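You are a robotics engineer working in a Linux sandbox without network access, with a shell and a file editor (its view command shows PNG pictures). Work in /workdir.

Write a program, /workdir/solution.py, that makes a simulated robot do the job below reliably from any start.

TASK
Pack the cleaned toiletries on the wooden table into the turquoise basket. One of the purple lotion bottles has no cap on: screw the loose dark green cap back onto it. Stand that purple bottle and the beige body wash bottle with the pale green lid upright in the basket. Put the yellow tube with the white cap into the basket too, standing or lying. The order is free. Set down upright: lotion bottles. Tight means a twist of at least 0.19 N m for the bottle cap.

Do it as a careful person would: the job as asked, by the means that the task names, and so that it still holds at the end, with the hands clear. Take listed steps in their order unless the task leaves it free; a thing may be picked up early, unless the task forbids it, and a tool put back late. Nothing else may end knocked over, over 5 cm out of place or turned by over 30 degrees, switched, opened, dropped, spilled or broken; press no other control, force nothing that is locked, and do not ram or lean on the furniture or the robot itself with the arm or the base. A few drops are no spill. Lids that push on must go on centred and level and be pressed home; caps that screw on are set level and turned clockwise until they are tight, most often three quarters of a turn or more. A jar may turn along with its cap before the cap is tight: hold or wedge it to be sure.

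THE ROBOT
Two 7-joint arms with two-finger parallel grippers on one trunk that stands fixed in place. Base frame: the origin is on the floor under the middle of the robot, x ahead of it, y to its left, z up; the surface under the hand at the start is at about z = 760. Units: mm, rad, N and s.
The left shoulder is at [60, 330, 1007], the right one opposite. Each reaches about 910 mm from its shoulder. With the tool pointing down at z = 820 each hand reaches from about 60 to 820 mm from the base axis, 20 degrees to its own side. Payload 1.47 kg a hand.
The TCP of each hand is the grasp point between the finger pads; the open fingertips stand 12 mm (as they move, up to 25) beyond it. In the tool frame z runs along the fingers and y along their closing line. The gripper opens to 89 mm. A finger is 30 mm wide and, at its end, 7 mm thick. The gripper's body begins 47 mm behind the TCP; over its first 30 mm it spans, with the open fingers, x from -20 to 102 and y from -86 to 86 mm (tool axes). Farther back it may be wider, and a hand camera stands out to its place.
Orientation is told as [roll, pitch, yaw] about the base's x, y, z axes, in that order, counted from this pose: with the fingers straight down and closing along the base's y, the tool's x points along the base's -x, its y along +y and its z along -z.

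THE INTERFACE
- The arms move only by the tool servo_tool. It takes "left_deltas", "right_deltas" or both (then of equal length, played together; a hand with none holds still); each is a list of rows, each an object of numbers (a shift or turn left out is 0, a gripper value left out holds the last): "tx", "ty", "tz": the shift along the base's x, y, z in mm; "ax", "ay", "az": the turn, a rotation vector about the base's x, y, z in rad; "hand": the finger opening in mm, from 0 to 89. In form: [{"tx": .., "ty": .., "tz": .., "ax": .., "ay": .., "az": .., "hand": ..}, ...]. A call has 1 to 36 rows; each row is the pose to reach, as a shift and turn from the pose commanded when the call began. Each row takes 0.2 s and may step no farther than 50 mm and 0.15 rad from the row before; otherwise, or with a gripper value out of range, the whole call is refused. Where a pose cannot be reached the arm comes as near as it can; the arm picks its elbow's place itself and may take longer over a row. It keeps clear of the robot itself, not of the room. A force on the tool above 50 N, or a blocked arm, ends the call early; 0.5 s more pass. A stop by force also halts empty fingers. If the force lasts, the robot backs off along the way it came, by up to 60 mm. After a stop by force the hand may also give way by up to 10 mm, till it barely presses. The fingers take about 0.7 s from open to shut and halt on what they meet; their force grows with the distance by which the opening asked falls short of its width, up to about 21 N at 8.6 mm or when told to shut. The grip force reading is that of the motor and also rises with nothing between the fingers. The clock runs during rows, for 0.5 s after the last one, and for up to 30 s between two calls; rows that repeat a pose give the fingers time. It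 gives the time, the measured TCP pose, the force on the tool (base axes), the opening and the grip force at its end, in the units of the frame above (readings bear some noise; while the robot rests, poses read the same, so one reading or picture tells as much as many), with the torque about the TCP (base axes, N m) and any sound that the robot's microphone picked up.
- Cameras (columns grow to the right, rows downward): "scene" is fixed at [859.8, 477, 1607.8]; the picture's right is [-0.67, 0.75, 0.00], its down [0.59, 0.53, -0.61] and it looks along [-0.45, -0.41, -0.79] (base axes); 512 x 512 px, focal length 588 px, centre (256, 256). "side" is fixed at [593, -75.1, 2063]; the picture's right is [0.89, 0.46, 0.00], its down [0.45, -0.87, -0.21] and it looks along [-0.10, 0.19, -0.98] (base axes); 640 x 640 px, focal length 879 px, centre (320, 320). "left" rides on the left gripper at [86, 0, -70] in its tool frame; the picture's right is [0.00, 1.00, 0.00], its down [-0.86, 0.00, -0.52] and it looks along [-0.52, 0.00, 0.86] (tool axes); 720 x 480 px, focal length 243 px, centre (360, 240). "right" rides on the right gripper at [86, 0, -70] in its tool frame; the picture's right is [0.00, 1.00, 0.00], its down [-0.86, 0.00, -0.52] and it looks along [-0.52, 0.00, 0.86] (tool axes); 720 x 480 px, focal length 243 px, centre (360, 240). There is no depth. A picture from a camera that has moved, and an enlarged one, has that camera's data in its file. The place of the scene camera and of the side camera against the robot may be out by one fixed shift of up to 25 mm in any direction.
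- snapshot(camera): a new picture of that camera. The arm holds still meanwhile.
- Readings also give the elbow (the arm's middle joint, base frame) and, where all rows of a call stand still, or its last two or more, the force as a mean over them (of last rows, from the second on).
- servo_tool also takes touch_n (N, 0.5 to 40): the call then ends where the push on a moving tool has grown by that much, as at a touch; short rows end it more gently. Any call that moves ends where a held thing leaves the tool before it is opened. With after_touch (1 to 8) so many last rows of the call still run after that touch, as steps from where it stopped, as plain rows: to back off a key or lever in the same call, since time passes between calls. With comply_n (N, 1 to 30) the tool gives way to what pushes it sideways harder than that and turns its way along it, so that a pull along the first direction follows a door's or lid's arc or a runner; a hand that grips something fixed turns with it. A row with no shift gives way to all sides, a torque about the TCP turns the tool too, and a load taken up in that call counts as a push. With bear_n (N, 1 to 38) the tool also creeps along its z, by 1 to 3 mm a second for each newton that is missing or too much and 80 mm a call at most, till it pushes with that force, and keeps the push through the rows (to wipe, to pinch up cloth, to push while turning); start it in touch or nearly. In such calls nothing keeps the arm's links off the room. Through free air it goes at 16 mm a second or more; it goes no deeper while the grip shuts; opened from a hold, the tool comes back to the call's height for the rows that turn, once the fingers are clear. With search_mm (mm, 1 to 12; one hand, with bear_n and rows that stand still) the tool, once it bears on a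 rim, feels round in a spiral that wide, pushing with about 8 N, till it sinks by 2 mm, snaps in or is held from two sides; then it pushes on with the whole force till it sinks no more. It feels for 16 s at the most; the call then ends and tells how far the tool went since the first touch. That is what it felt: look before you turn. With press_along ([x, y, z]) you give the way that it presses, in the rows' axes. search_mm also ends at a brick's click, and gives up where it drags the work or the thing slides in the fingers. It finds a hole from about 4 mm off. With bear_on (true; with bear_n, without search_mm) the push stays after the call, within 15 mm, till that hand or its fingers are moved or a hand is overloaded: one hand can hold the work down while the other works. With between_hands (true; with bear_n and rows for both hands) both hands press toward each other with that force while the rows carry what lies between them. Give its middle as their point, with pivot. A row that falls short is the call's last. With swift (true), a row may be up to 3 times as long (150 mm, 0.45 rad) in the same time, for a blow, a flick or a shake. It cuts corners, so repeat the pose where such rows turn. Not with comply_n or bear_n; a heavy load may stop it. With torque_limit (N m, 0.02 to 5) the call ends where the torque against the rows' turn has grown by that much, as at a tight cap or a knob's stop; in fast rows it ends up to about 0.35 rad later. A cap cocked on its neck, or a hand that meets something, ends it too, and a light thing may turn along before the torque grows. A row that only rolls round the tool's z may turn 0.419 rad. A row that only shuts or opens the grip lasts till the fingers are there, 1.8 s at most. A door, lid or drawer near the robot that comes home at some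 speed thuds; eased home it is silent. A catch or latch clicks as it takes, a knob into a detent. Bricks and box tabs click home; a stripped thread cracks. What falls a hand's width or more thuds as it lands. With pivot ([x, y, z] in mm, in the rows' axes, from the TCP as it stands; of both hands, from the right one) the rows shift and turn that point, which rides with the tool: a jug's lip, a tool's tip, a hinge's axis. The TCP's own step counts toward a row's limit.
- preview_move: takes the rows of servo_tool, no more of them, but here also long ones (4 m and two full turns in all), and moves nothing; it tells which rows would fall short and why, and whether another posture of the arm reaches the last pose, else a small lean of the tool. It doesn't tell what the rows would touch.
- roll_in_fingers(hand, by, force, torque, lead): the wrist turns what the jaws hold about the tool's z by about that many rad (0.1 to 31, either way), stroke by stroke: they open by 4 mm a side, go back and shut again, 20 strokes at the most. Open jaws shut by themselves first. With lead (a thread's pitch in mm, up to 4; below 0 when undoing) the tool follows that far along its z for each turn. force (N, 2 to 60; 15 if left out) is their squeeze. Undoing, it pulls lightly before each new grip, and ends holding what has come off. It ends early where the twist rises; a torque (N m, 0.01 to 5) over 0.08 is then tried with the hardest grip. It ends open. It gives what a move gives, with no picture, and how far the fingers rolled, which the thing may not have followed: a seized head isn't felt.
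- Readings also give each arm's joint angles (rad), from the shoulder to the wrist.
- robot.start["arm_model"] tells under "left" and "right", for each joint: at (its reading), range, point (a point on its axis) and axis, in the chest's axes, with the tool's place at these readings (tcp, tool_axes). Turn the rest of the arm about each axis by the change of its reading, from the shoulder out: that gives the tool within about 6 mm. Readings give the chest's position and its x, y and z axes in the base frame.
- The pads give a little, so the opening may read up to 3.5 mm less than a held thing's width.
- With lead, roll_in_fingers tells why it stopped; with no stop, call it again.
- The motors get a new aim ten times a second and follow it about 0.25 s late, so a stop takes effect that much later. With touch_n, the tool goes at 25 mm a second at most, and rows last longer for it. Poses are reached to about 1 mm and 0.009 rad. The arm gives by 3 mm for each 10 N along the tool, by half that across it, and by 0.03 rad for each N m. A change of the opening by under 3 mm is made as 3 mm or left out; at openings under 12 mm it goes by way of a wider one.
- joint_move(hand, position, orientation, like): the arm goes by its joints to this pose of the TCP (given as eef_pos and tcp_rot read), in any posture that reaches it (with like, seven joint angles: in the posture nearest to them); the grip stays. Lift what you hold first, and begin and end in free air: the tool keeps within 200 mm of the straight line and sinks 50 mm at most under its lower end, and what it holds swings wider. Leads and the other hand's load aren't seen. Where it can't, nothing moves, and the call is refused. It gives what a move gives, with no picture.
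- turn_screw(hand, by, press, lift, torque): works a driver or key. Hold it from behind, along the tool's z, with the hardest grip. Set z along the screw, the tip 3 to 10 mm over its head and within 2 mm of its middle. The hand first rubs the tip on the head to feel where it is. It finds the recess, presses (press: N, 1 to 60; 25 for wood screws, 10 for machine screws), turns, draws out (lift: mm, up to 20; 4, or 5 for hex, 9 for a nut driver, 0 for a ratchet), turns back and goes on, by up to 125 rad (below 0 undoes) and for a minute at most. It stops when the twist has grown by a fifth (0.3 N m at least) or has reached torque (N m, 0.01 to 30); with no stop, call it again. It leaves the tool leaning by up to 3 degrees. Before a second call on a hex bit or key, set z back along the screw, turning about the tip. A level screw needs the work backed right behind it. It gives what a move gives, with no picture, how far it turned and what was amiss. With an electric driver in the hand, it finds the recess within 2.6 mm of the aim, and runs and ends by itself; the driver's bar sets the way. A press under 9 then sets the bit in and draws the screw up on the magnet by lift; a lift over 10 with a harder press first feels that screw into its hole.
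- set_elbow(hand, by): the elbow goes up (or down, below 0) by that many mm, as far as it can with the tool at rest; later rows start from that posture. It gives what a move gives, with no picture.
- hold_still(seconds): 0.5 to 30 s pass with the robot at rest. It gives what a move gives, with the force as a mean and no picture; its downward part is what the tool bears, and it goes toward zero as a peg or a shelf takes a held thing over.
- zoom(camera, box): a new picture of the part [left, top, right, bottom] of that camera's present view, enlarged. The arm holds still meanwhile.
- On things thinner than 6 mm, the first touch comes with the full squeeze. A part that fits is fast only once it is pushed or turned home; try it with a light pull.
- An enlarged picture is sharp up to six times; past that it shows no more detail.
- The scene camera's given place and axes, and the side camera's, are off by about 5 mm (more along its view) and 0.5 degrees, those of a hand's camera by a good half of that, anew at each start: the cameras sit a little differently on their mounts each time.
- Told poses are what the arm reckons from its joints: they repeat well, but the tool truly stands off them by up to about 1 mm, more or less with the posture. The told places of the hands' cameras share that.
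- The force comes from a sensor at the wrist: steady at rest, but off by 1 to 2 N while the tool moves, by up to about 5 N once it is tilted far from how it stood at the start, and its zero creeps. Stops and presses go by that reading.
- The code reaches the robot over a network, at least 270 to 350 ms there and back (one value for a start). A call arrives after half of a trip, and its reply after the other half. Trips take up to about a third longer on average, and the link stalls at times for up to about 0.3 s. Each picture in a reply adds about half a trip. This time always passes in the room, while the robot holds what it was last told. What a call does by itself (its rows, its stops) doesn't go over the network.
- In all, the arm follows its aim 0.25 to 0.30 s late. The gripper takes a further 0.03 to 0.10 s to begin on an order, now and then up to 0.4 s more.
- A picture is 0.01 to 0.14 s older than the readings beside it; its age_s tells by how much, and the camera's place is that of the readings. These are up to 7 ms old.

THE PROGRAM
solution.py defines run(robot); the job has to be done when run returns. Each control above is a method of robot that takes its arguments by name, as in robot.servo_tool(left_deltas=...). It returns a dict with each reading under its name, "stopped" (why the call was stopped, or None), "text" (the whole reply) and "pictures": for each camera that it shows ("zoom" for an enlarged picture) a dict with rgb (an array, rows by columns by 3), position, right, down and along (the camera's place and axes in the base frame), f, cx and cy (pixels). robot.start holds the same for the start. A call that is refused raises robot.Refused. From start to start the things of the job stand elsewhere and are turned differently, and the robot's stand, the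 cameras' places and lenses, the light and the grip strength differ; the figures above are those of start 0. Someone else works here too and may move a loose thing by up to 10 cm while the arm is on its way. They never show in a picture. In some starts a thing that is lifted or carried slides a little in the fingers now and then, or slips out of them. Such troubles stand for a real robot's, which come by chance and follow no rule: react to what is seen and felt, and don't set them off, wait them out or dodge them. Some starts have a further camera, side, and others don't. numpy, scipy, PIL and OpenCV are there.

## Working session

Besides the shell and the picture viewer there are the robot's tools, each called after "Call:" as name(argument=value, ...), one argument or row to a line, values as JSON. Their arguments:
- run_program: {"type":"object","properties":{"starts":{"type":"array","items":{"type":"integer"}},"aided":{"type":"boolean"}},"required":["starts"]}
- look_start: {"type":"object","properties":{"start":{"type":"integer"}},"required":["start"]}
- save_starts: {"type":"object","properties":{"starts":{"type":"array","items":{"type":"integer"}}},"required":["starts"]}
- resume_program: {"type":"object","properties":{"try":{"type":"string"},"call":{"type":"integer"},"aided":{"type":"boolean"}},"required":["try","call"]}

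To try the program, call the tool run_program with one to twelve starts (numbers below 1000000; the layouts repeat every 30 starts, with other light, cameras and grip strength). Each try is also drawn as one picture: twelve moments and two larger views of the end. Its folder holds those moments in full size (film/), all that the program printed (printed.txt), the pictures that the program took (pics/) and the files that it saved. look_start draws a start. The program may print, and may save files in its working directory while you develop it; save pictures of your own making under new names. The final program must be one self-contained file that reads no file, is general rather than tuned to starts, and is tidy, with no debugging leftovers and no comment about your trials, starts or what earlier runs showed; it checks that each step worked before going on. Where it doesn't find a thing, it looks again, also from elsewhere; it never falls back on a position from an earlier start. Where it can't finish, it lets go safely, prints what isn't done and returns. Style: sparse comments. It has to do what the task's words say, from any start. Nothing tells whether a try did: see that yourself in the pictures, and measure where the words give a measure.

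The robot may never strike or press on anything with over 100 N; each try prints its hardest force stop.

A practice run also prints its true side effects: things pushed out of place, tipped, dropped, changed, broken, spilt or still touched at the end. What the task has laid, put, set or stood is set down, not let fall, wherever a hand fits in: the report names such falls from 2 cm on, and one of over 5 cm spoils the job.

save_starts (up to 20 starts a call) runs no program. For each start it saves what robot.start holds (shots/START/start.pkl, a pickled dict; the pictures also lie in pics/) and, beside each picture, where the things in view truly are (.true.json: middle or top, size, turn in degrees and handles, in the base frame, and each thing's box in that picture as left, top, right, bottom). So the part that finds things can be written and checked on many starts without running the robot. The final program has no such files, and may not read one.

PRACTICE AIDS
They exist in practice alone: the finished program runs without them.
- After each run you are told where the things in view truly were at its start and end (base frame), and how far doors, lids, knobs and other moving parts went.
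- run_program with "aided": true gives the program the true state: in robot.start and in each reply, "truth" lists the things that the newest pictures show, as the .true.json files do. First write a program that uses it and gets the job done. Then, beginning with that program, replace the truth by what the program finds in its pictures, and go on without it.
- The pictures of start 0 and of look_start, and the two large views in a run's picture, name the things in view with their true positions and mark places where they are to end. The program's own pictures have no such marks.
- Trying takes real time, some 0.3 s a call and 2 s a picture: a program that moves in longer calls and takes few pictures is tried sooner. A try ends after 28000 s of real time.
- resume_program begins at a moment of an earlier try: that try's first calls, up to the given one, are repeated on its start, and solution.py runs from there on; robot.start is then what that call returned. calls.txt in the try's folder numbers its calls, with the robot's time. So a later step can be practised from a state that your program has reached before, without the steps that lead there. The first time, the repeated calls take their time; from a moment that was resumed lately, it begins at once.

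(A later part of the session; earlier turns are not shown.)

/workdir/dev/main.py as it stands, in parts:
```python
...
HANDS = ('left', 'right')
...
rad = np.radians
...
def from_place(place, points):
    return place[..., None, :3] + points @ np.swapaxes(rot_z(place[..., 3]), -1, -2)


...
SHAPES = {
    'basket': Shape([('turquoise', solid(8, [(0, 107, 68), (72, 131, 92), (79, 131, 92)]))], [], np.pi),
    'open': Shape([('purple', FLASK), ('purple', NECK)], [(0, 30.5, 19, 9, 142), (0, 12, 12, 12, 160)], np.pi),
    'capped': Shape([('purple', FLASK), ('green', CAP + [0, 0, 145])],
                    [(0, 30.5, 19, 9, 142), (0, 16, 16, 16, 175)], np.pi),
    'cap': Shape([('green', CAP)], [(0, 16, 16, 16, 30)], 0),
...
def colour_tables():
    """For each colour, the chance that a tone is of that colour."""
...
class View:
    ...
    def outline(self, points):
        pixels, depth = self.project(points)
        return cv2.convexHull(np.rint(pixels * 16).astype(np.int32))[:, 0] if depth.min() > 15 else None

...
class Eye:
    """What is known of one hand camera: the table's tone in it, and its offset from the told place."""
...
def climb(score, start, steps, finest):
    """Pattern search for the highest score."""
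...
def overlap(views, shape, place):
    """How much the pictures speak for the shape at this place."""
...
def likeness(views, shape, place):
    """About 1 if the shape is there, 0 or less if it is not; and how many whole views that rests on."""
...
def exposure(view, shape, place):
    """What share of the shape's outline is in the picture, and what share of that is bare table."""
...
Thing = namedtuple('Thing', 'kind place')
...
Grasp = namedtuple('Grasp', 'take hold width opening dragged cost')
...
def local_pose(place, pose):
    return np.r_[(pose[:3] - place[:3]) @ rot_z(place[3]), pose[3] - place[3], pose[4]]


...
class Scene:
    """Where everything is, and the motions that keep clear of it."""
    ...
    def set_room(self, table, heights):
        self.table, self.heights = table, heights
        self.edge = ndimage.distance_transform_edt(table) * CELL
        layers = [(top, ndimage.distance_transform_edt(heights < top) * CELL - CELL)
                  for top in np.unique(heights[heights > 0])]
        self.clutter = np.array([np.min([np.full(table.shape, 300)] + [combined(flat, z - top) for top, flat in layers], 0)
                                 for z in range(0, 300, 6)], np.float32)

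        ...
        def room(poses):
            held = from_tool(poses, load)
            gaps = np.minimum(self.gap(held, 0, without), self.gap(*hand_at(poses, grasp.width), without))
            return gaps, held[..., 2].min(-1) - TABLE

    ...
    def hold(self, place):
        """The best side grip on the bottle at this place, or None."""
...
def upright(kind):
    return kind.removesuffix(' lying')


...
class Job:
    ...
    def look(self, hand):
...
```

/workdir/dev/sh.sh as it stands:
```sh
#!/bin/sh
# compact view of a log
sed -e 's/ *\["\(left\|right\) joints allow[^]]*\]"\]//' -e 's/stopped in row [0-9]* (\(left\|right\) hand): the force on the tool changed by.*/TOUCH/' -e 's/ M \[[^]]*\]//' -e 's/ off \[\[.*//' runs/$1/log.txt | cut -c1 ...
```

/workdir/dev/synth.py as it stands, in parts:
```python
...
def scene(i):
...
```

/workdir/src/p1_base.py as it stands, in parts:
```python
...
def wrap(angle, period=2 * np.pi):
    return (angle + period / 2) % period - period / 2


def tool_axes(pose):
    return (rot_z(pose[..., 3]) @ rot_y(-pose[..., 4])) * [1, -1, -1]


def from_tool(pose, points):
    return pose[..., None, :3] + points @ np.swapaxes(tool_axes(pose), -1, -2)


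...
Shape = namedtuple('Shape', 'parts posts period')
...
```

Call:
run_program(
  starts=[4,5,6,7,8,10],
  aided=true,
)

```text
start 4: the program ran to its end; ended at 514 s after 189 calls; force stops 0; side effects: none; picture: runs/009_start4/film.png
truly, at the start (base frame, mm): slim lotion bottle middle [762.0, 5.0, 840.0], turned 57.0 degrees; basket top [799.0, 235.0, 764.0], turned 178.0 degrees; body wash bottle middle [486.0, -11.0, 821.0], turned 153.0 degrees; sun lotion tube middle [697.0, -154.0, 774.0], turned 51.0 degrees; plastic basket middle [799.0, 235.0, 800.0], turned 178.0 degrees; body wash bottle lid middle [486.0, -11.0, 889.0], turned to -0.0 degrees (shut 0.0, open 150.0); bottle cap middle [540.0, -200.0, 775.0], turned -90.0 degrees; wipes pack flap middle [577.0, -453.0, 797.0], turned to -0.0 degrees (shut 0.0, open 176.0); wet wipe middle [578.0, -458.0, 783.0], its own corners [[658.0, -392.0, 783.0], [480.0, -422.0, 783.0], [487.0, -459.0, 784.0], [664.0, -429.0, 784.0]], 66% lying open; wipes pack middle [577.0, -454.0, 778.0], turned -170.0 degrees; tube cap middle [745.0, -193.0, 780.0], turned 51.0 degrees
truly, at the end (base frame, mm): slim lotion bottle middle [835.0, 253.0, 843.0], turned 146.0 degrees; basket top [799.0, 235.0, 764.0], turned 178.0 degrees; body wash bottle middle [737.0, 207.0, 824.0], turned 147.0 degrees; sun lotion tube middle [803.0, 222.0, 777.0], turned 56.0 degrees; plastic basket middle [799.0, 235.0, 800.0], turned 178.0 degrees; wipes pack flap middle [577.0, -453.0, 797.0], turned to -0.0 degrees (shut 0.0, open 176.0); wet wipe middle [578.0, -458.0, 783.0], its own corners [[658.0, -392.0, 783.0], [480.0, -422.0, 783.0], [487.0, -459.0, 784.0], [664.0, -429.0, 784.0]],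 66% lying open; wipes pack middle [577.0, -454.0, 778.0], turned -170.0 degrees
truly, parts that move: body wash bottle lid turns from 0 (shut) to 150 (open) degrees: -0 at the start, -0 to -0 on the way, -0 at the end; wipes pack flap turns from 0 (shut) to 176 (open) degrees: -0 at the start, -0 to -0 on the way, -0 at the end; shampoo bottle lid turns from 0 (shut) to 150 (open) degrees: -0 at the start, -0 to -0 on the way, -0 at the end; soap pump slides from 0 (shut) to 13 (open) mm: -0 at the start, -0 to -0 on the way, -0 at the end
Looking again: the cap is not where it was
Not done: tube

start 5: the program ran to its end; ended at 279 s after 113 calls; force stops 0; side effects: none; picture: runs/009_start5/film.png
truly, at the start (base frame, mm): slim lotion bottle middle [588.0, 34.0, 840.0], turned 173.0 degrees; basket top [665.0, 224.0, 764.0], turned -145.0 degrees; body wash bottle middle [585.0, -179.0, 821.0], turned 155.0 degrees; sun lotion tube middle [795.0, -216.0, 774.0], turned 143.0 degrees; plastic basket middle [665.0, 224.0, 800.0], turned -145.0 degrees; body wash bottle lid middle [585.0, -179.0, 889.0], turned to -0.0 degrees (shut 0.0, open 150.0); bottle cap middle [490.0, -200.0, 775.0], turned -90.0 degrees; wipes pack flap middle [527.0, -453.0, 797.0], turned to -0.0 degrees (shut 0.0, open 176.0); wet wipe middle [528.0, -458.0, 783.0], its own corners [[608.0, -392.0, 783.0], [430.0, -422.0, 783.0], [437.0, -459.0, 784.0], [614.0, -429.0, 784.0]], 66% lying open; wipes pack middle [527.0, -454.0, 778.0], turned -170.0 degrees
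truly, at the end (base frame, mm): slim lotion bottle middle [686.0, 202.0, 843.0], turned -130.0 degrees; basket top [665.0, 224.0, 764.0], turned -145.0 degrees; body wash bottle middle [710.0, 276.0, 824.0], turned 126.0 degrees; sun lotion tube middle [633.0, 207.0, 777.0], turned 156.0 degrees; plastic basket middle [665.0, 224.0, 800.0], turned -145.0 degrees; wipes pack flap middle [527.0, -453.0, 797.0], turned to -0.0 degrees (shut 0.0, open 176.0); wet wipe middle [528.0, -458.0, 783.0], its own corners [[608.0, -392.0, 783.0], [430.0, -422.0, 783.0], [437.0, -459.0, 784.0], [614.0, -429.0, 784.0]], 66% lying open; wipes pack middle [527.0, -454.0, 778.0], turned -170.0 degrees
truly, parts that move: body wash bottle lid turns from 0 (shut) to 150 (open) degrees: -0 at the start, -0 to -0 on the way, -0 at the end; wipes pack flap turns from 0 (shut) to 176 (open) degrees: -0 at the start, -0 to -0 on the way, -0 at the end; shampoo bottle lid turns from 0 (shut) to 150 (open) degrees: -0 at the start, -0 to -0 on the way, -0 at the end; soap pump slides from 0 (shut) to 13 (open) mm: -0 at the start, -0 to -0 on the way, -0 at the end
All is packed, and the cap is tight.

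start 6: the program ran to its end; ended at 356 s after 136 calls; force stops 0; side effects: none; picture: runs/009_start6/film.png
truly, at the start (base frame, mm): slim lotion bottle middle [571.0, -206.0, 840.0], turned -29.0 degrees; basket top [769.0, 337.0, 764.0], turned 138.0 degrees; body wash bottle middle [332.0, 246.0, 821.0], turned 4.0 degrees; sun lotion tube middle [893.0, -184.0, 774.0], turned 109.0 degrees; plastic basket middle [769.0, 337.0, 800.0], turned 138.0 degrees; body wash bottle lid middle [332.0, 246.0, 889.0], turned to -0.0 degrees (shut 0.0, open 150.0); bottle cap middle [490.0, -100.0, 775.0], turned -90.0 degrees; wipes pack flap middle [527.0, -353.0, 797.0], turned to -0.0 degrees (shut 0.0, open 176.0); wet wipe middle [528.0, -358.0, 783.0], its own corners [[608.0, -292.0, 783.0], [430.0, -322.0, 783.0], [437.0, -359.0, 784.0], [614.0, -329.0, 784.0]], 66% lying open; wipes pack middle [527.0, -354.0, 778.0], turned -170.0 degrees
truly, at the end (base frame, mm): slim lotion bottle middle [789.0, 282.0, 843.0], turned -17.0 degrees; basket top [769.0, 337.0, 764.0], turned 138.0 degrees; body wash bottle middle [745.0, 401.0, 824.0], turned 151.0 degrees; sun lotion tube middle [768.0, 337.0, 777.0], turned 77.0 degrees; plastic basket middle [769.0, 337.0, 800.0], turned 138.0 degrees; wipes pack flap middle [527.0, -353.0, 797.0], turned to -0.0 degrees (shut 0.0, open 176.0); wet wipe middle [528.0, -358.0, 783.0], its own corners [[608.0, -292.0, 783.0], [430.0, -322.0, 783.0], [437.0, -359.0, 784.0], [614.0, -329.0, 784.0]], 66% lying open; wipes pack middle [527.0, -354.0, 778.0], turned -170.0 degrees
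truly, parts that move: body wash bottle lid turns from 0 (shut) to 150 (open) degrees: -0 at the start, -0 to -0 on the way, -0 at the end; wipes pack flap turns from 0 (shut) to 176 (open) degrees: -0 at the start, -0 to -0 on the way, -0 at the end; shampoo bottle lid turns from 0 (shut) to 150 (open) degrees: -0 at the start, -0 to -0 on the way, -0 at the end; soap pump slides from 0 (shut) to 13 (open) mm: -0 at the start, -0 to -0 on the way, -0 at the end
All is packed, and the cap is tight.

start 7: the program ran to its end; ended at 418 s after 166 calls; force stops 0; side effects: none; picture: runs/009_start7/film.png
truly, at the start (base frame, mm): slim lotion bottle middle [680.0, 136.0, 840.0], turned 164.0 degrees; basket top [807.0, 378.0, 764.0], turned 94.0 degrees; body wash bottle middle [384.0, -56.0, 821.0], turned -175.0 degrees; sun lotion tube middle [746.0, -189.0, 774.0], turned 8.0 degrees; plastic basket middle [807.0, 378.0, 800.0], turned 94.0 degrees; body wash bottle lid middle [384.0, -56.0, 889.0], turned to -0.0 degrees (shut 0.0, open 150.0); bottle cap middle [540.0, -100.0, 775.0], turned -90.0 degrees
truly, at the end (base frame, mm): slim lotion bottle middle [830.0, 312.0, 843.0], turned -160.0 degrees; basket top [807.0, 378.0, 764.0], turned 94.0 degrees; body wash bottle middle [779.0, 433.0, 824.0], turned -131.0 degrees; sun lotion tube middle [812.0, 385.0, 777.0], turned -40.0 degrees; plastic basket middle [807.0, 378.0, 800.0], turned 94.0 degrees; wipes pack flap middle [577.0, -353.0, 797.0], turned to -0.0 degrees (shut 0.0, open 176.0); wet wipe middle [578.0, -358.0, 783.0], its own corners [[658.0, -292.0, 783.0], [480.0, -322.0, 783.0], [487.0, -359.0, 784.0], [664.0, -329.0, 784.0]], 66% lying open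; wipes pack middle [577.0, -354.0, 778.0], turned -170.0 degrees
truly, parts that move: body wash bottle lid turns from 0 (shut) to 150 (open) degrees: -0 at the start, -0 to -0 on the way, -0 at the end; wipes pack flap turns from 0 (shut) to 176 (open) degrees: -0 at the start, -0 to -0 on the way, -0 at the end; shampoo bottle lid turns from 0 (shut) to 150 (open) degrees: -0 at the start, -0 to -0 on the way, -0 at the end; soap pump slides from 0 (shut) to 13 (open) mm: -0 at the start, -0 to -0 on the way, -0 at the end; spray bottle trigger turns from 0 (shut) to 20 (open) degrees: -0 at the start, -0 to -0 on the way, -0 at the end
Looking again: the wash was not seen where it belongs
Not done: tube

start 8: the program ran to its end; ended at 994 s after 386 calls; force stops 0; side effects: basket was pushed out of place; sponge was pushed out of place; picture: runs/009_start8/film.png
truly, at the start (base frame, mm): slim lotion bottle middle [710.0, 147.0, 840.0], turned 135.0 degrees; basket top [733.0, 362.0, 764.0], turned 1.0 degrees; body wash bottle middle [444.0, 218.0, 821.0], turned -111.0 degrees; sun lotion tube middle [633.0, 95.0, 774.0], turned 164.0 degrees; plastic basket middle [733.0, 362.0, 800.0], turned 1.0 degrees; body wash bottle lid middle [444.0, 218.0, 889.0], turned to -0.0 degrees (shut 0.0, open 150.0); bottle cap middle [540.0, -100.0, 775.0], turned -90.0 degrees; sponge middle [700.0, 570.0, 776.0]; tube cap middle [649.0, 155.0, 780.0], turned 164.0 degrees; nail brush middle [680.0, 690.0, 777.0], turned -15.0 degrees
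truly, at the end (base frame, mm): slim lotion bottle middle [533.0, 601.0, 843.0], turned 41.0 degrees; basket top [525.0, 644.0, 764.0], turned 60.0 degrees; body wash bottle middle [453.0, 600.0, 824.0], turned -91.0 degrees; sun lotion tube middle [498.0, 648.0, 777.0], turned 170.0 degrees; plastic basket middle [525.0, 644.0, 800.0], turned 60.0 degrees; body wash bottle lid middle [453.0, 600.0, 892.0], turned to -0.0 degrees (shut 0.0, open 150.0); bottle cap middle [533.0, 601.0, 923.0], turned 180.0 degrees; wipes pack flap middle [577.0, -353.0, 797.0], turned to -0.0 degrees (shut 0.0, open 176.0); wet wipe middle [578.0, -358.0, 783.0], its own corners [[658.0, -292.0, 783.0], [480.0, -322.0, 783.0], [487.0, -359.0, 784.0], [664.0, -329.0, 784.0]], 66% lying open; wipes pack middle [577.0, -353.0, 778.0], turned -170.0 degrees
truly, parts that move: body wash bottle lid turns from 0 (shut) to 150 (open) degrees: -0 at the start, -0 to -0 on the way, -0 at the end; wipes pack flap turns from 0 (shut) to 176 (open) degrees: -0 at the start, -0 to -0 on the way, -0 at the end; shampoo bottle lid turns from 0 (shut) to 150 (open) degrees: -0 at the start, -0 to -0 on the way, -0 at the end; soap pump slides from 0 (shut) to 13 (open) mm: -0 at the start, -0 to -0 on the way, -0 at the end; spray bottle trigger turns from 0 (shut) to 20 (open) degrees: -0 at the start, -0 to -0 on the way, -0 at the end
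Looking again: the wash is not where it was
Looking again: the bottle slipped out of the fingers
Looking again: something is in the way under the bottle
Looking again: something is in the way under the bottle
Looking again: things keep moving
Not done: tube, wash

start 10: the program ran to its end; ended at 370 s after 150 calls; force stops 0; side effects: none; picture: runs/009_start10/film.png
truly, at the start (base frame, mm): slim lotion bottle middle [621.0, 0.0, 840.0], turned -153.0 degrees; basket top [665.0, 310.0, 764.0], turned 43.0 degrees; body wash bottle middle [668.0, -129.0, 821.0], turned -16.0 degrees; sun lotion tube middle [789.0, 62.0, 774.0], turned -110.0 degrees; plastic basket middle [665.0, 310.0, 800.0], turned 43.0 degrees; body wash bottle lid middle [668.0, -129.0, 889.0], turned to -0.0 degrees (shut 0.0, open 150.0); bottle cap middle [540.0, -150.0, 775.0], turned -90.0 degrees
truly, at the end (base frame, mm): slim lotion bottle middle [644.0, 246.0, 843.0], turned 30.0 degrees; basket top [665.0, 310.0, 764.0], turned 43.0 degrees; body wash bottle middle [689.0, 373.0, 824.0], turned 30.0 degrees; sun lotion tube middle [692.0, 316.0, 777.0], turned -76.0 degrees; plastic basket middle [665.0, 310.0, 800.0], turned 43.0 degrees; bottle cap middle [644.0, 246.0, 923.0], turned -13.0 degrees; wipes pack flap middle [577.0, -403.0, 797.0], turned to -0.0 degrees (shut 0.0, open 176.0); wet wipe middle [578.0, -408.0, 783.0], its own corners [[658.0, -342.0, 783.0], [480.0, -372.0, 783.0], [487.0, -409.0, 784.0], [664.0, -379.0, 784.0]], 66% lying open; body wash bottle lid middle [689.0, 373.0, 892.0], turned to -0.0 degrees (shut 0.0, open 150.0); wipes pack middle [577.0, -404.0, 778.0], turned -170.0 degrees
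truly, parts that move: body wash bottle lid turns from 0 (shut) to 150 (open) degrees: -0 at the start, -0 to -0 on the way, -0 at the end; wipes pack flap turns from 0 (shut) to 176 (open) degrees: -0 at the start, -0 to -0 on the way, -0 at the end; shampoo bottle lid turns from 0 (shut) to 150 (open) degrees: -0 at the start, -0 to -0 on the way, -0 at the end
Looking again: the cap is not where it was
All is packed, and the cap is tight.
```

```bash
cd /workdir && dev/sh.sh 009_start8 230 > /tmp/l; grep -n "TROUBLE\|T basket" /tmp/l | head -12; n=$(grep -n TROUBLE /tmp/l | head -1 | cut -d: -f1); sed -n "$((n-16)),$((n+1))p" /tmp/l; echo ...; n=$(grep -n "T basket" /tmp/l | sed -n 2p | cut -d: -f1); sed -n "$((n-22)),$((n+14))p" /tmp/l
```

```text
4:      T basket 733 362 800 1 0
135:      T basket 742 428 800 27 0
146:      T basket 685 536 800 54 0
154:      T basket 681 539 800 55 0
160:      T basket 569 600 800 38 0
162:!!! TROUBLE the wash is not where it was
173:!!! TROUBLE the bottle slipped out of the fingers
217:      T basket 577 602 800 40 0
222:!!! TROUBLE something is in the way under the bottle
295:!!! TROUBLE something is in the way under the bottle
359:      T basket 566 614 800 44 0
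370:      T basket 553 624 800 49 0
      T basket 685 536 800 54 0
      T cap 778 468 920 -16 1
  > observe #106 MOVED basket(687 535 54) e(2.0 -1.0 -0) capped(572 61 -45) e(-206.1 -405.0 -70) wash(678 393 16) e(47.7 -115.1 -58) tube(724 355 31) e(36.1 -166.6 -52) [0.1s]
  > transfer bottle l c0/2 x-2 z136 h0 t15 o65 ->(631,509,54) lift53 [0.0s]
107 273s servo l  (773.8 470.2 973.2 27 15) o31.5 F [0.0, -0.2, -1.5]  
      T bottle 775 470 871 -154 1
      T wash 626 510 824 -106 0
      T tube 684 525 777 173 85
      T basket 681 539 800 55 0
      T cap 776 471 951 -16 1
108 276s servo l  (629.0 506.7 972.4 54 15) o31.5 F [-0.2, -0.4, -1.1]  
      T bottle 631 506 870 -128 1
      T wash 510 587 824 -123 0
      T tube 569 584 777 157 85
      T basket 569 600 800 38 0
      T cap 631 508 950 11 1
!!! TROUBLE the wash is not where it was
  > transfer bottle l c0/0 x-2 z136 h0 t15 o65 ->(570,60,0) lift82 [0.0s]
...
      T cap 572 61 920 -86 0
88 230s servo r  (567.3 57.8 1047.7 31 1) o47.9 F [0.0, -0.2, 0.1]  
89 233s joint r  (330.1 -400.0 1130.0 35 55) o47.9 F [0.9, 0.9, 0.3]  
90 234s servo l  (565.4 66.9 862.0 137 -70) o61.2 F [0.3, -0.1, -0.2]  
91 239s servo l  (565.4 66.1 1106.6 137 -70) o61.2 F [0.1, -0.1, -0.4]  
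92 243s joint l  (330.2 400.0 1129.9 -35 55) o61.2 F [0.1, -0.1, -0.2]  
  > transfer bottle l c0/2 x-2 z136 h0 t15 o65 ->(798,334,16) lift104 [0.0s]
93 245s servo l  (330.3 399.9 1130.0 -35 55) o65.4 F [0.2, -0.1, -0.3]  
94 248s joint l  (570.5 63.8 1047.7 -44 15) o65.4 F [-0.2, -0.2, 0.0]  
  > observe #95  capped(573 61 -43) e(1.4 1.0 2) [0.1s]
96 251s servo l  (572.4 61.2 989.5 -43 15) o65.4 F [0.0, -0.2, -0.2]  
  > observe #97  capped(573 61 -45) e(0.9 1.0 0) [0.1s]
98 256s servo l {'touch_n': 4} (571.1 62.6 895.5 -44 15) o65.4 F [0.0, -0.3, -0.1]  
  > observe #99  capped(572 61 -45) e(-0.1 1.0 0) [0.1s]
100 258s servo l  (571.0 62.4 896.1 -44 15) o36.9 F [-0.3, -0.3, 2.0]  
101 260s servo l  (571.0 62.2 912.2 -44 15) o37.2 F [0.1, -0.4, -0.1]  
      T bottle 575 58 840 135 0
      T cap 574 58 920 -87 0
102 266s servo l  (796.7 333.8 985.8 15 15) o31.5 F [0.6, -0.2, -1.1]  
      T bottle 799 331 883 -166 2
      T wash 679 430 824 -133 0
      T tube 738 416 777 146 85
      T basket 742 428 800 27 0
      T cap 799 333 963 -28 1
  > observe #103 MOVED basket(744 428 27) e(2.0 -0.5 0) capped(572 61 -45) e(-227.1 -270.0 -59) wash(678 393 16) e(-1.3 -37.1 -31) tube(724 355 31) e(-13.9 -60.6 -25) [0.1s]
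  > transfer bottle l c0/0 x-2 z136 h0 t15 o65 ->(776,471,27) lift30 [0.0s]
104 268s servo l  (796.9 333.7 1001.3 15 15) o31.5 F [0.2, -0.7, -1.5]  
      T bottle 799 332 899 -166 1
      T cap 799 334 979 -28 1
105 270s servo l  (775.4 467.3 942.2 27 16) o31.5 F [-0.8, -3.8, 11.7]  
      T bottle 778 466 840 -155 1
      T wash 630 508 824 -106 0
      T tube 688 522 777 173 85
      T basket 685 536 800 54 0
      T cap 778 468 920 -16 1
  > observe #106 MOVED basket(687 535 54) e(2.0 -1.0 -0) capped(572 61 -45) e(-206.1 -405.0 -70) wash(678 393 16) e(47.7 -115.1 -58) tube(724 355 31) e(36.1 -166.6 -52) [0.1s]
  > transfer bottle l c0/2 x-2 z136 h0 t15 o65 ->(631,509,54) lift53 [0.0s]
```

View /workdir/runs/009_start8/film.png

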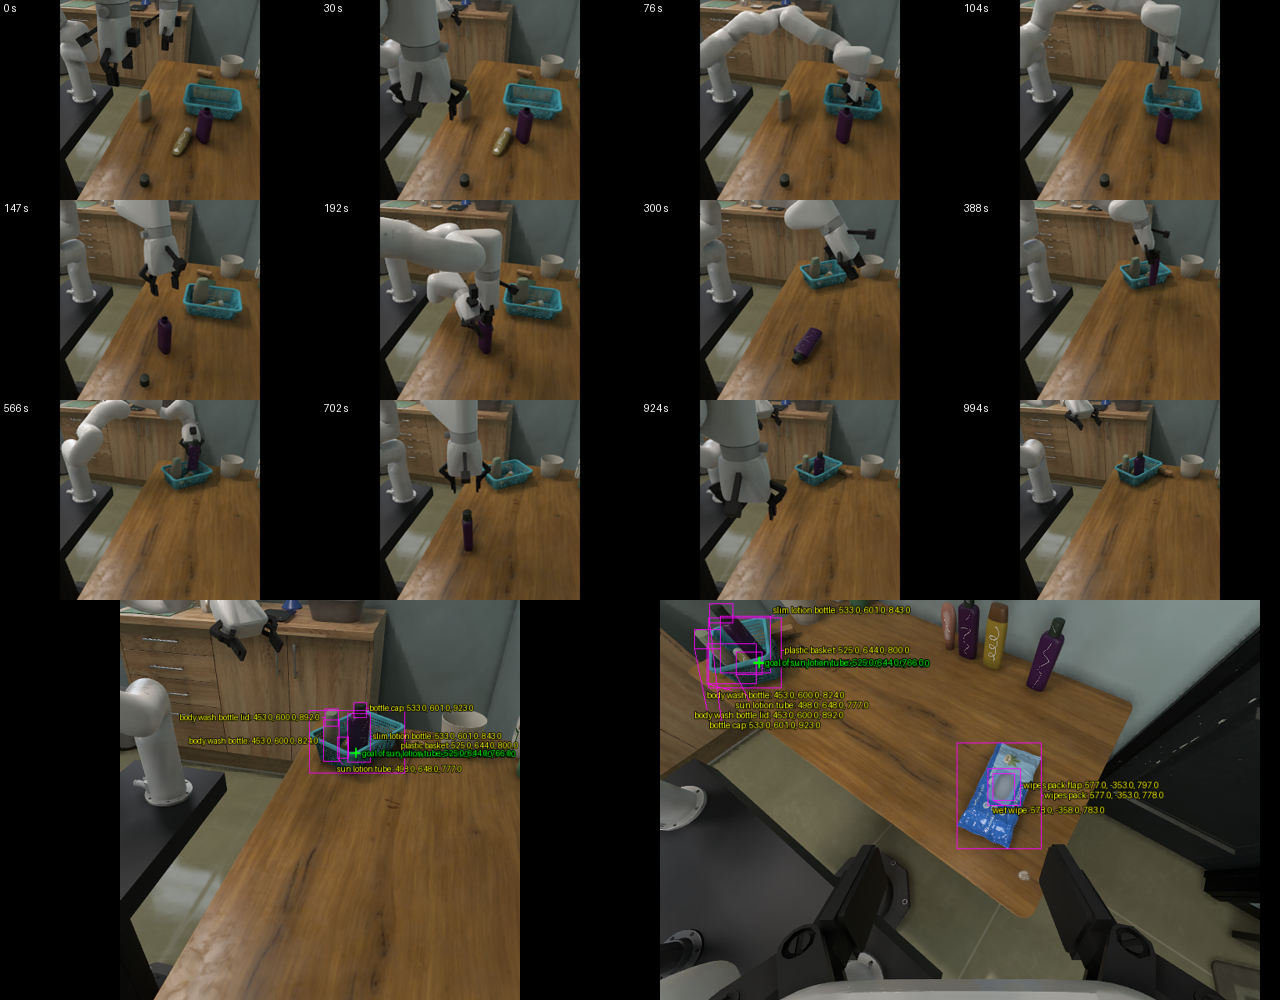

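```bash
cd /workdir && for s in 4 10 7; do dev/sh.sh 009_start$s 250 > /tmp/l; n=$(grep -n TROUBLE /tmp/l | head -1 | cut -d: -f1); sed -n "$((n-7)),$((n+1))p" /tmp/l; grep "survey\|inspect\|MOVED" /tmp/l | tail -n +2; echo; done; for s in 5 6; do dev/sh.sh 009_start$s 250 | grep "inspect\|MOVED\|roll_\|END"; done
```

```text
      T bottle 569 -30 840 103 0
62 145s servo r  (570.5 -33.5 878.7 104 30) o48.3 F [-0.4, -0.3, 0.6]  
63 149s servo r  (571.4 -34.3 1051.4 105 30) o48.3 F [-0.2, -0.1, 0.3]  
  > observe #64  open(569 -28 102) e(0.0 2.0 -1) [0.1s]
65 152s joint r  (329.5 -400.6 1129.5 35 55) o48.3 F [-1.4, 0.3, -0.6]  
66 154s servo l  (330.0 399.6 1130.3 -35 55) o67.6 F [0.8, -0.5, -0.2]  
67 158s joint l  (567.0 -20.8 1107.8 102 -70) o67.6 F [1.2, 0.3, -0.2]  
!!! TROUBLE the cap is not where it was
69 163s joint l  (329.6 399.5 1130.0 -35 55) o67.6 F [1.1, -0.1, -0.3]  
  > survey basket(799 234 -1) e(0.2 -1.3 1) open(569 -30 104) e(0.5 0.5 1) wash(737 206 147) e(-0.4 -1.2 0) cap(541 -201 0) e(0.6 -0.6 -0)
  > survey basket(800 234 -1) e(0.6 -1.5 1) capped(835 254 -26) e(-0.3 1.0 8) wash(736 206 -33) e(-0.7 -0.7 -0)

      T bottle 571 0 840 -61 1
62 146s servo r  (570.3 0.0 881.5 118 0) o48.4 F [-0.3, -0.4, -0.3]  
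63 150s servo r  (569.7 -0.2 1047.4 118 -0) o48.4 F [0.0, -0.4, 0.1]  
  > observe #64  open(572 -1 -60) e(-0.5 -1.0 1) [0.1s]
65 153s joint r  (330.0 -400.0 1130.2 35 55) o48.4 F [0.9, -0.9, 1.2]  
66 155s servo l  (330.1 399.9 1130.5 -35 55) o68.0 F [0.5, -0.6, 0.1]  
67 159s joint l  (567.0 5.9 1107.4 120 -70) o68.0 F [0.4, -1.1, 0.5]  
!!! TROUBLE the cap is not where it was
69 164s joint l  (329.5 400.2 1130.3 -35 55) o68.0 F [0.9, -0.8, -0.2]  
  > survey basket(668 309 43) e(3.0 -1.0 -0) open(574 0 116) e(1.8 0.4 -3) wash(692 372 33) e(3.3 -0.5 3) tube(692 319 -163) e(-0.2 3.4 3) cap(543 -151 0) e(2.8 -0.8 -0)
  > observe #136 MOVED basket(668 310 44) e(3.5 0.5 1) capped(570 -1 139) e(-67.4 -248.0 -53) wash(692 372 33) e(3.3 -0.5 3) tube(692 319 -163) e(-0.2 3.4 3) [0.1s]
  > inspect basket(670 311 43) e(4.6 0.6 -0) capped(647 246 -146) e(3.0 0.0 4) wash(690 373 31) e(1.3 -0.3 1) tube(695 315 -167) e(2.7 -0.6 -1) [1.1s]

      T cap 830 312 923 -51 0
121 312s servo l  (827.3 310.2 900.1 19 30) o48.5 F [0.4, 0.1, 0.3]  
122 315s servo l  (826.0 312.1 1050.8 19 30) o48.5 F [0.7, -0.1, 0.4]  
  > observe #123  capped(832 311 -161) e(2.3 -0.7 -1) [0.1s]
124 318s joint l  (702.6 298.9 1080.2 3 25) o48.5 F [0.2, -0.1, 0.5]  
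125 320s servo l  (702.9 299.0 1080.1 3 25) o88.4 F [0.3, -0.2, 0.5]  
127 322s joint l  (694.7 438.0 1079.7 3 25) o88.4 F [0.6, -0.3, 0.4]  
!!! TROUBLE the wash was not seen where it belongs
129 327s joint l  (330.4 400.2 1130.2 -35 55) o88.4 F [1.1, 0.1, 0.1]  
  > survey basket(808 375 94) e(0.8 -2.8 -0) capped(829 310 22) e(-0.8 -1.8 2) wash(778 430 52) e(-0.9 -3.1 3)

86 222s roll_ r {'by': 14.0} (569.4 -29.8 937.3 32 1) o48.1 F [0.2, -0.1, 0.1] the twist at the wrist rose to the torque asked for ['fingers rolled: 5.986', 'strokes: 5']
  > inspect basket(665 224 35) e(-0.4 -0.4 0) capped(686 203 52) e(0.2 0.8 2) wash(709 276 -55) e(-0.8 -0.4 -1) tube(632 207 66) e(-0.7 -0.3 -0) [1.2s]
END {'t': 279.2, 'n': 113} cpu 15
  > observe #50 MOVED basket(764 337 139) e(-4.7 0.2 1) open(572 -205 152) e(1.3 0.6 1) wash(331 246 7) e(-0.8 0.2 3) tube(768 338 -12) e(-0.2 0.7 1) cap(489 -99 0) e(-0.6 1.0 -0) [0.1s]
  > observe #61 MOVED basket(770 338 138) e(1.3 1.2 0) open(572 -205 152) e(1.3 0.6 1) wash(335 246 4) e(-404.8 -158.8 48) tube(768 338 -12) e(-0.2 0.7 1) cap(489 -99 0) e(-0.6 1.0 -0) [0.1s]
109 293s roll_ r {'by': 14.0} (568.8 31.0 937.0 31 -0) o48.1 F [-0.6, 0.3, -0.3] the twist at the wrist rose to the torque asked for ['fingers rolled: 6.161', 'strokes: 5']
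  > inspect basket(770 338 -41) e(0.6 1.3 1) capped(789 284 161) e(0.3 2.4 -2) wash(744 401 -32) e(-0.7 0.0 -3) tube(767 339 -13) e(-1.2 2.0 0) [1.5s]
END {'t': 356.0, 'n': 136} cpu 19
```

```bash
cd /workdir/dev && cat > shots.py <<'E'
import sys,pickle; sys.path.insert(0,'/workdir/dev')
from main import *
import main
TB=colour_tables()
class FakeArms(Arms):
    def __init__(s,reading,pic,h): s.reading,s.pic,s.h=reading,pic,h
    def call(s,control,**a): return {'pictures':{s.h:s.pic}}
def load(run):
    """n -> (job, hand, view, truth, rgb)"""
    out={}; eyes={h:Eye(TB) for h in HANDS}; r=np.load('/workdir/runs/%s/room.npz'%run); sc0=Scene(); sc0.set_room(r['table'],r['heights'])
    S=pickle.load(open('/workdir/runs/%s/shots.pkl'%run,'rb'))
    for (n,h,p,reading,T),things,held,off in S:
        p=dict(p); p['rgb']=cv2.imdecode(p['rgb'],1)
        for k in eyes: eyes[k].offset=S[min(7,len(S)-1)][3][k] if not off[k].any() else off[k]
        j=Job.__new__(Job); j.arms=FakeArms(reading,p,h); j.eyes=eyes; import copy; j.scene=copy.copy(sc0)
        j.scene.things={k:Thing(*t) for k,t in things.items()}; j.held={k:(nm,Grasp(*g)) for k,(nm,g) in held.items()}
        j.kinds={k:upright(t.kind) for k,t in j.scene.things.items()}; j.kinds.setdefault('tube','tube'); j.strange=None; j.tight=j.kinds.get('bottle')=='capped'
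        out[n]=(j,h,j.look(h),T,p['rgb'])
    return out
def tplace(T,name,inside=None):
    x,y,z,yaw,tilt=T[name]; base={'bottle':840,'wash':821,'tube':774,'basket':800,'cap':775}[name]
    return np.array([x,y,760+z-base,rad(yaw-90*(name=='tube'))])
def draw(v,rgb,things=(),mask=True):
    im=rgb.copy()
    if mask: im[v.usable==0]=im[v.usable==0]//2+np.array([60,0,0],np.uint8)
    for t in things:
        for _,pts in SHAPES[t.kind].parts:
            o=v.outline(from_place(t.place,pts))
            if o is not None: cv2.polylines(im,[o],True,(255,255,0),1,shift=4)
    return im
def save(ims,cols=2,scale=1):
    import os
    ims=[cv2.resize(i,None,fx=scale,fy=scale,interpolation=cv2.INTER_AREA) for i in ims]
    while len(ims)%cols: ims.append(ims[0]*0)
    if os.path.exists('/workdir/view/a.png'): os.remove('/workdir/view/a.png')
    cv2.imwrite('/workdir/view/a.png',np.vstack([np.hstack(ims[i:i+cols]) for i in range(0,len(ims),cols)])[...,::-1])
E
cat > t3.py <<'E'
from shots import *
ims=[]
for run,ns in (('009_start4',[68]),('009_start7',[126,128]),('009_start8',[103])):
    S=load(run)
    for n in ns:
        j,h,v,T,rgb=S[n]; ims.append(draw(v,rgb,j.scene.things.values()))
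        print(run,n,{k:np.round([likeness([v],SHAPES[t.kind],t.place)[0],*exposure(v,SHAPES[t.kind],t.place)],2).tolist() for k,t in j.scene.things.items()})
save(ims)
E
python t3.py
```

```text
009_start4 68 {'basket': [0.62, 1.03, 0.01], 'bottle': [0.8, 1.05, 0.01], 'wash': [0.42, 1.05, 0.0], 'tube': [-0.2, 1.09, 0.0], 'cap': [0.28, 1.13, 0.27]}
009_start7 126 {'basket': [0.61, 1.01, 0.0], 'bottle': [0.63, 1.05, 0.0], 'wash': [0.37, 1.04, 0.0], 'tube': [0.56, 1.04, 0.0]}
009_start7 128 {'basket': [0.6, 1.01, 0.0], 'bottle': [0.55, 1.03, 0.02], 'wash': [0.28, 1.04, 0.0], 'tube': [0.63, 1.04, 0.0]}
009_start8 103 {'basket': [-0.37, 0.53, 0.25], 'bottle': [0.0, 0.0, 0.0], 'wash': [0.04, 0.25, 0.0], 'tube': [-0.2, 0.32, 0.0]}
```

View /workdir/view/a.png

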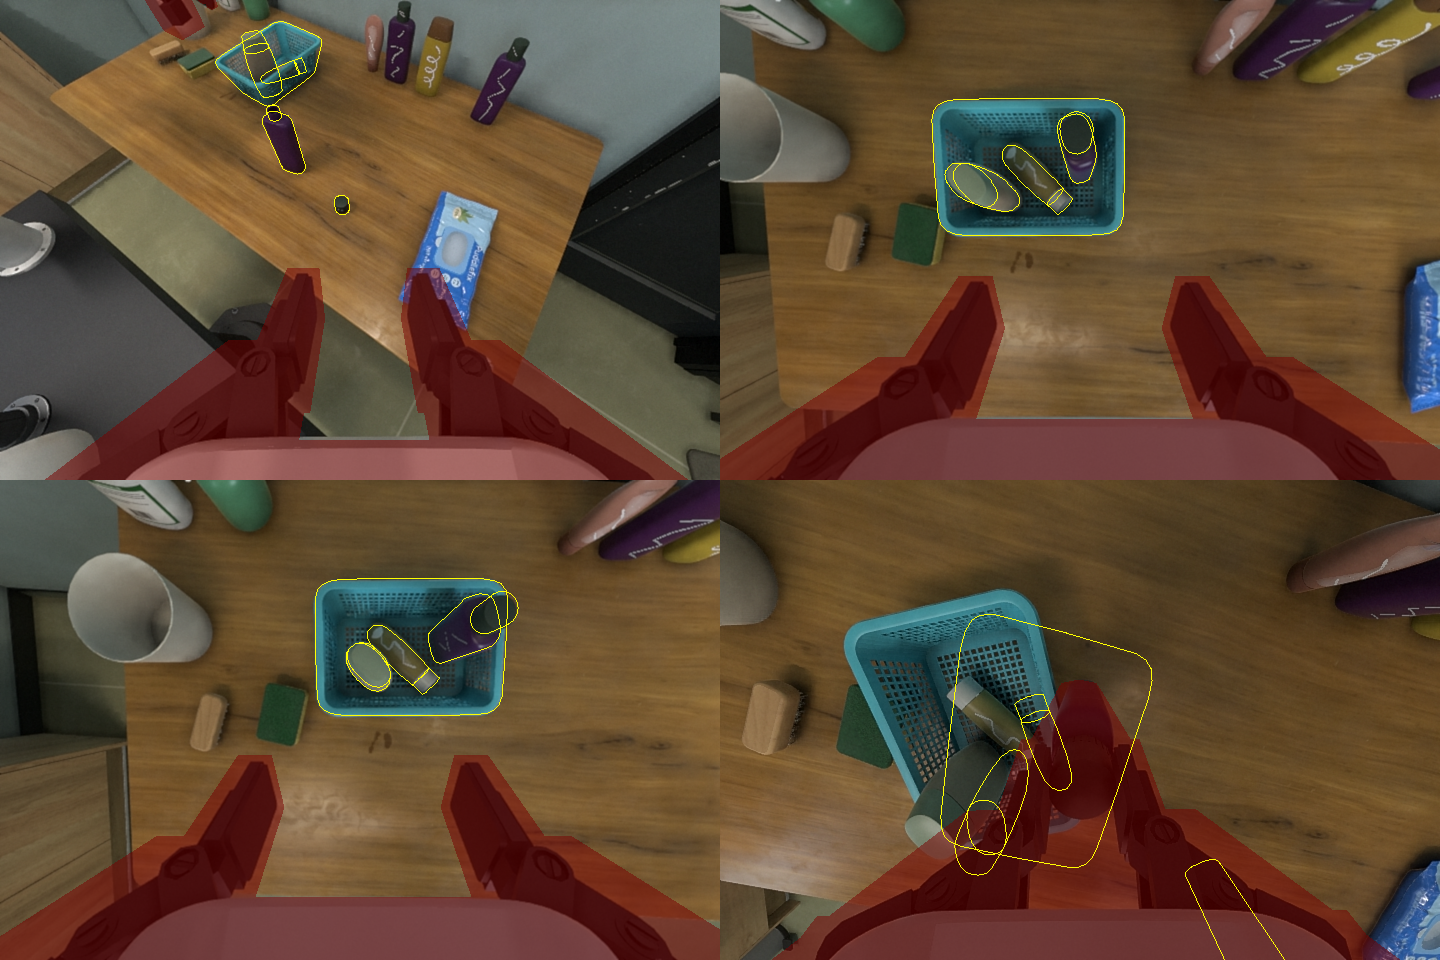

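```bash
cd /workdir/dev && cat > t4.py <<'E'
from shots import *
def held_shape(kind,hold,pose):
    return Shape([(c,from_tool(pose,(p-hold[:3])@tool_axes(hold))) for c,p in SHAPES[kind].parts],[],0)
def fit(v,kind,hold):
    ax=tool_axes(hold)
    steps=np.array([[*ax[:,0]*6,0,0],[*ax[:,2]*6,0,0],[0,0,0,0,.08],[*(ax[:,2]*6-ax[:,0]*5),0,0]])
    sc=lambda h: overlap([v],held_shape(kind,h,v.tool),np.zeros(4))
    starts=[hold+np.r_[0,0,d,0,0] for d in (0,20,40)]
    return max((climb(sc,s,steps,.05) for s in starts),key=sc)
ims=[]
for run in sys.argv[1:]:
    S=load(run)
    for n,(j,h,v,T,rgb) in S.items():
        if h not in j.held: continue
        name,g=j.held.pop(h); v=j.look(h); kind=j.kinds[name]
        f=fit(v,kind,g.hold); tr=local_pose(tplace(T,name),v.tool)
        if abs(wrap(tr[3]-g.hold[3]))>2: tr[:2]*=-1
        print(run[4:],n,name,'hold',g.hold[[0,2]].round(),'%.0f'%np.degrees(g.hold[4]),'true d',(tr-g.hold)[[0,2]].round(1),'tilt',T[name][4],'fit d',(f-g.hold)[[0,2]].round(1),'%.0f'%np.degrees(f[4]-g.hold[4]),'like %.2f'%likeness([v],held_shape(kind,f,v.tool),np.zeros(4))[0])
        im=draw(v,rgb)
        for hh,col in((g.hold,(255,255,0)),(f,(0,255,255))):
            for _,pts in held_shape(kind,hh,v.tool).parts:
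                o=v.outline(pts)
                if o is not None: cv2.polylines(im,[o],True,col,1,shift=4)
        ims.append(im[60:440,210:510])
save(ims[:15],5,.9)
E
python t4.py 009_start5 009_start7 009_start8 009_start4 008_start0
```

```text
start5 26 tube hold [11. 31.] 24 true d [0.5 2. ] tilt 84 fit d [-0.4 -0.3] 0 like 0.62
start5 44 wash hold [  2. 111.] 15 true d [-2.3 -0.2] tilt 0 fit d [-3.4  3.8] 11 like 0.53
start5 60 bottle hold [  0. 122.] 0 true d [ 0.7 -0.4] tilt 0 fit d [ 6.3 14. ] -1 like 0.49
start5 102 bottle hold [  0. 137.] 0 true d [ 2.3 -0.5] tilt 1 fit d [ 8.1 17. ] 16 like 0.47
start7 25 tube hold [16. 30.] 12 true d [-1.4 -1. ] tilt 85 fit d [-2.5  0.6] -3 like 0.70
start7 43 tube hold [ 1. 31.] 24 true d [-3.1  0.9] tilt 85 fit d [-2.6  1.9] 0 like 0.23
start7 60 wash hold [  2. 111.] 15 true d [ 1.3 -0.2] tilt 0 fit d [ 23.5 -22.6] 14 like 0.29
start7 76 bottle hold [  0. 122.] 0 true d [-1.  -0.6] tilt 1 fit d [-6.2 14.4] 0 like 0.47
start7 118 bottle hold [  4. 137.] 30 true d [-1.6  0.4] tilt 0 fit d [ 1.6 13.8] 9 like 0.56
start8 25 tube hold [14. 28.] 0 true d [0.6 1. ] tilt 85 fit d [7. 8.] 4 like 0.36
start8 41 wash hold [  0. 107.] 0 true d [0.6 4.7] tilt 0 fit d [-29.  -11.6] 19 like 0.17
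start8 44 wash hold [  0. 107.] 0 true d [1.  3.7] tilt 1 fit d [-46.6 -16. ] 10 like 0.04
start8 60 bottle hold [ -2. 121.] 15 true d [-1.3 -0.1] tilt 1 fit d [ 2.8 17.7] 0 like 0.73
start8 103 bottle hold [ -2. 136.] 15 true d [ 0.5 46.8] tilt 1 fit d [-5.2 45.4] 2 like 0.30
start8 106 bottle hold [ -2. 136.] 15 true d [ 0.3 46.2] tilt 1 fit d [-5.3 42.8] 2 like 0.33
start8 109 bottle hold [ -2. 136.] 15 true d [ 1.4 46.4] tilt 1 fit d [-4.6 45.7] 3 like 0.34
start8 153 bottle hold [-23. 134.] 45 true d [18.3 -2.9] tilt 19 fit d [ 13.6 -32. ] -5 like 0.48
start8 159 bottle hold [-23. 134.] 45 true d [16.9 -2.7] tilt 20 fit d [4.4 7.4] -8 like 0.67
start8 214 bottle hold [-12. 114.] -45 true d [ 8.7 -6.7] tilt 2 fit d [ 37.8 -21.6] 27 like 0.00
start8 220 bottle hold [-12. 114.] -45 true d [ 8.5 -6.1] tilt 2 fit d [ 37.5 -51.8] 9 like 0.00
start8 275 bottle hold [  0. 137.] 0 true d [-6.4 -1.3] tilt 8 fit d [-7.8 25.8] 19 like 0.51
start8 278 bottle hold [  0. 137.] 0 true d [-6.7 -1.9] tilt 8 fit d [-1.4 17. ] 32 like 0.40
start8 281 bottle hold [  0. 137.] 0 true d [-5.9 -0.7] tilt 8 fit d [-0.2 15.2] 35 like 0.44
start8 284 bottle hold [  0. 137.] 0 true d [-6.  -0.9] tilt 8 fit d [  0. -21.] 36 like 0.20
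start8 288 bottle hold [  0. 137.] 0 true d [-5.5 -0.6] tilt 8 fit d [-10.2  24.9] 5 like 0.76
start8 343 bottle hold [  0. 137.] 0 true d [0.6 5.4] tilt 0 fit d [-9.5 25. ] 1 like 0.19
start4 26 tube hold [11. 31.] 24 true d [ 1.2 -0.2] tilt 85 fit d [ 6.2 23.2] -27 like 0.56
start4 42 wash hold [  2. 111.] 15 true d [-1.8  0.3] tilt 1 fit d [ 15.1 -15.3] 16 like 0.31
start4 59 bottle hold [ -4. 119.] 30 true d [-1.1  0.2] tilt 1 fit d [0. 0.] 10 like 0.53
start4 145 bottle hold [  4. 137.] 30 true d [-1.8  0.2] tilt 1 fit d [-3.1 18.4] 2 like 0.69
start0 25 tube hold [-4. 30.] 12 true d [ 0.1 -0.3] tilt 85 fit d [ 5.5 22. ] -16 like 0.64
start0 41 wash hold [  0. 107.] 0 true d [1.3 0.3] tilt 1 fit d [1.7 1.6] 2 like 0.74
start0 57 bottle hold [  2. 121.] 15 true d [-1.   1.1] tilt 0 fit d [ 0.5 16.2] 1 like 0.46
start0 83 cap hold [ 0. 32.] 0 true d [-0.9  1.2] tilt 1 fit d [6.  8.2] -0 like 0.25
start0 103 bottle hold [  2. 136.] 15 true d [-0.5 -0.5] tilt 0 fit d [-3.7  0.8] 8 like 0.59
```

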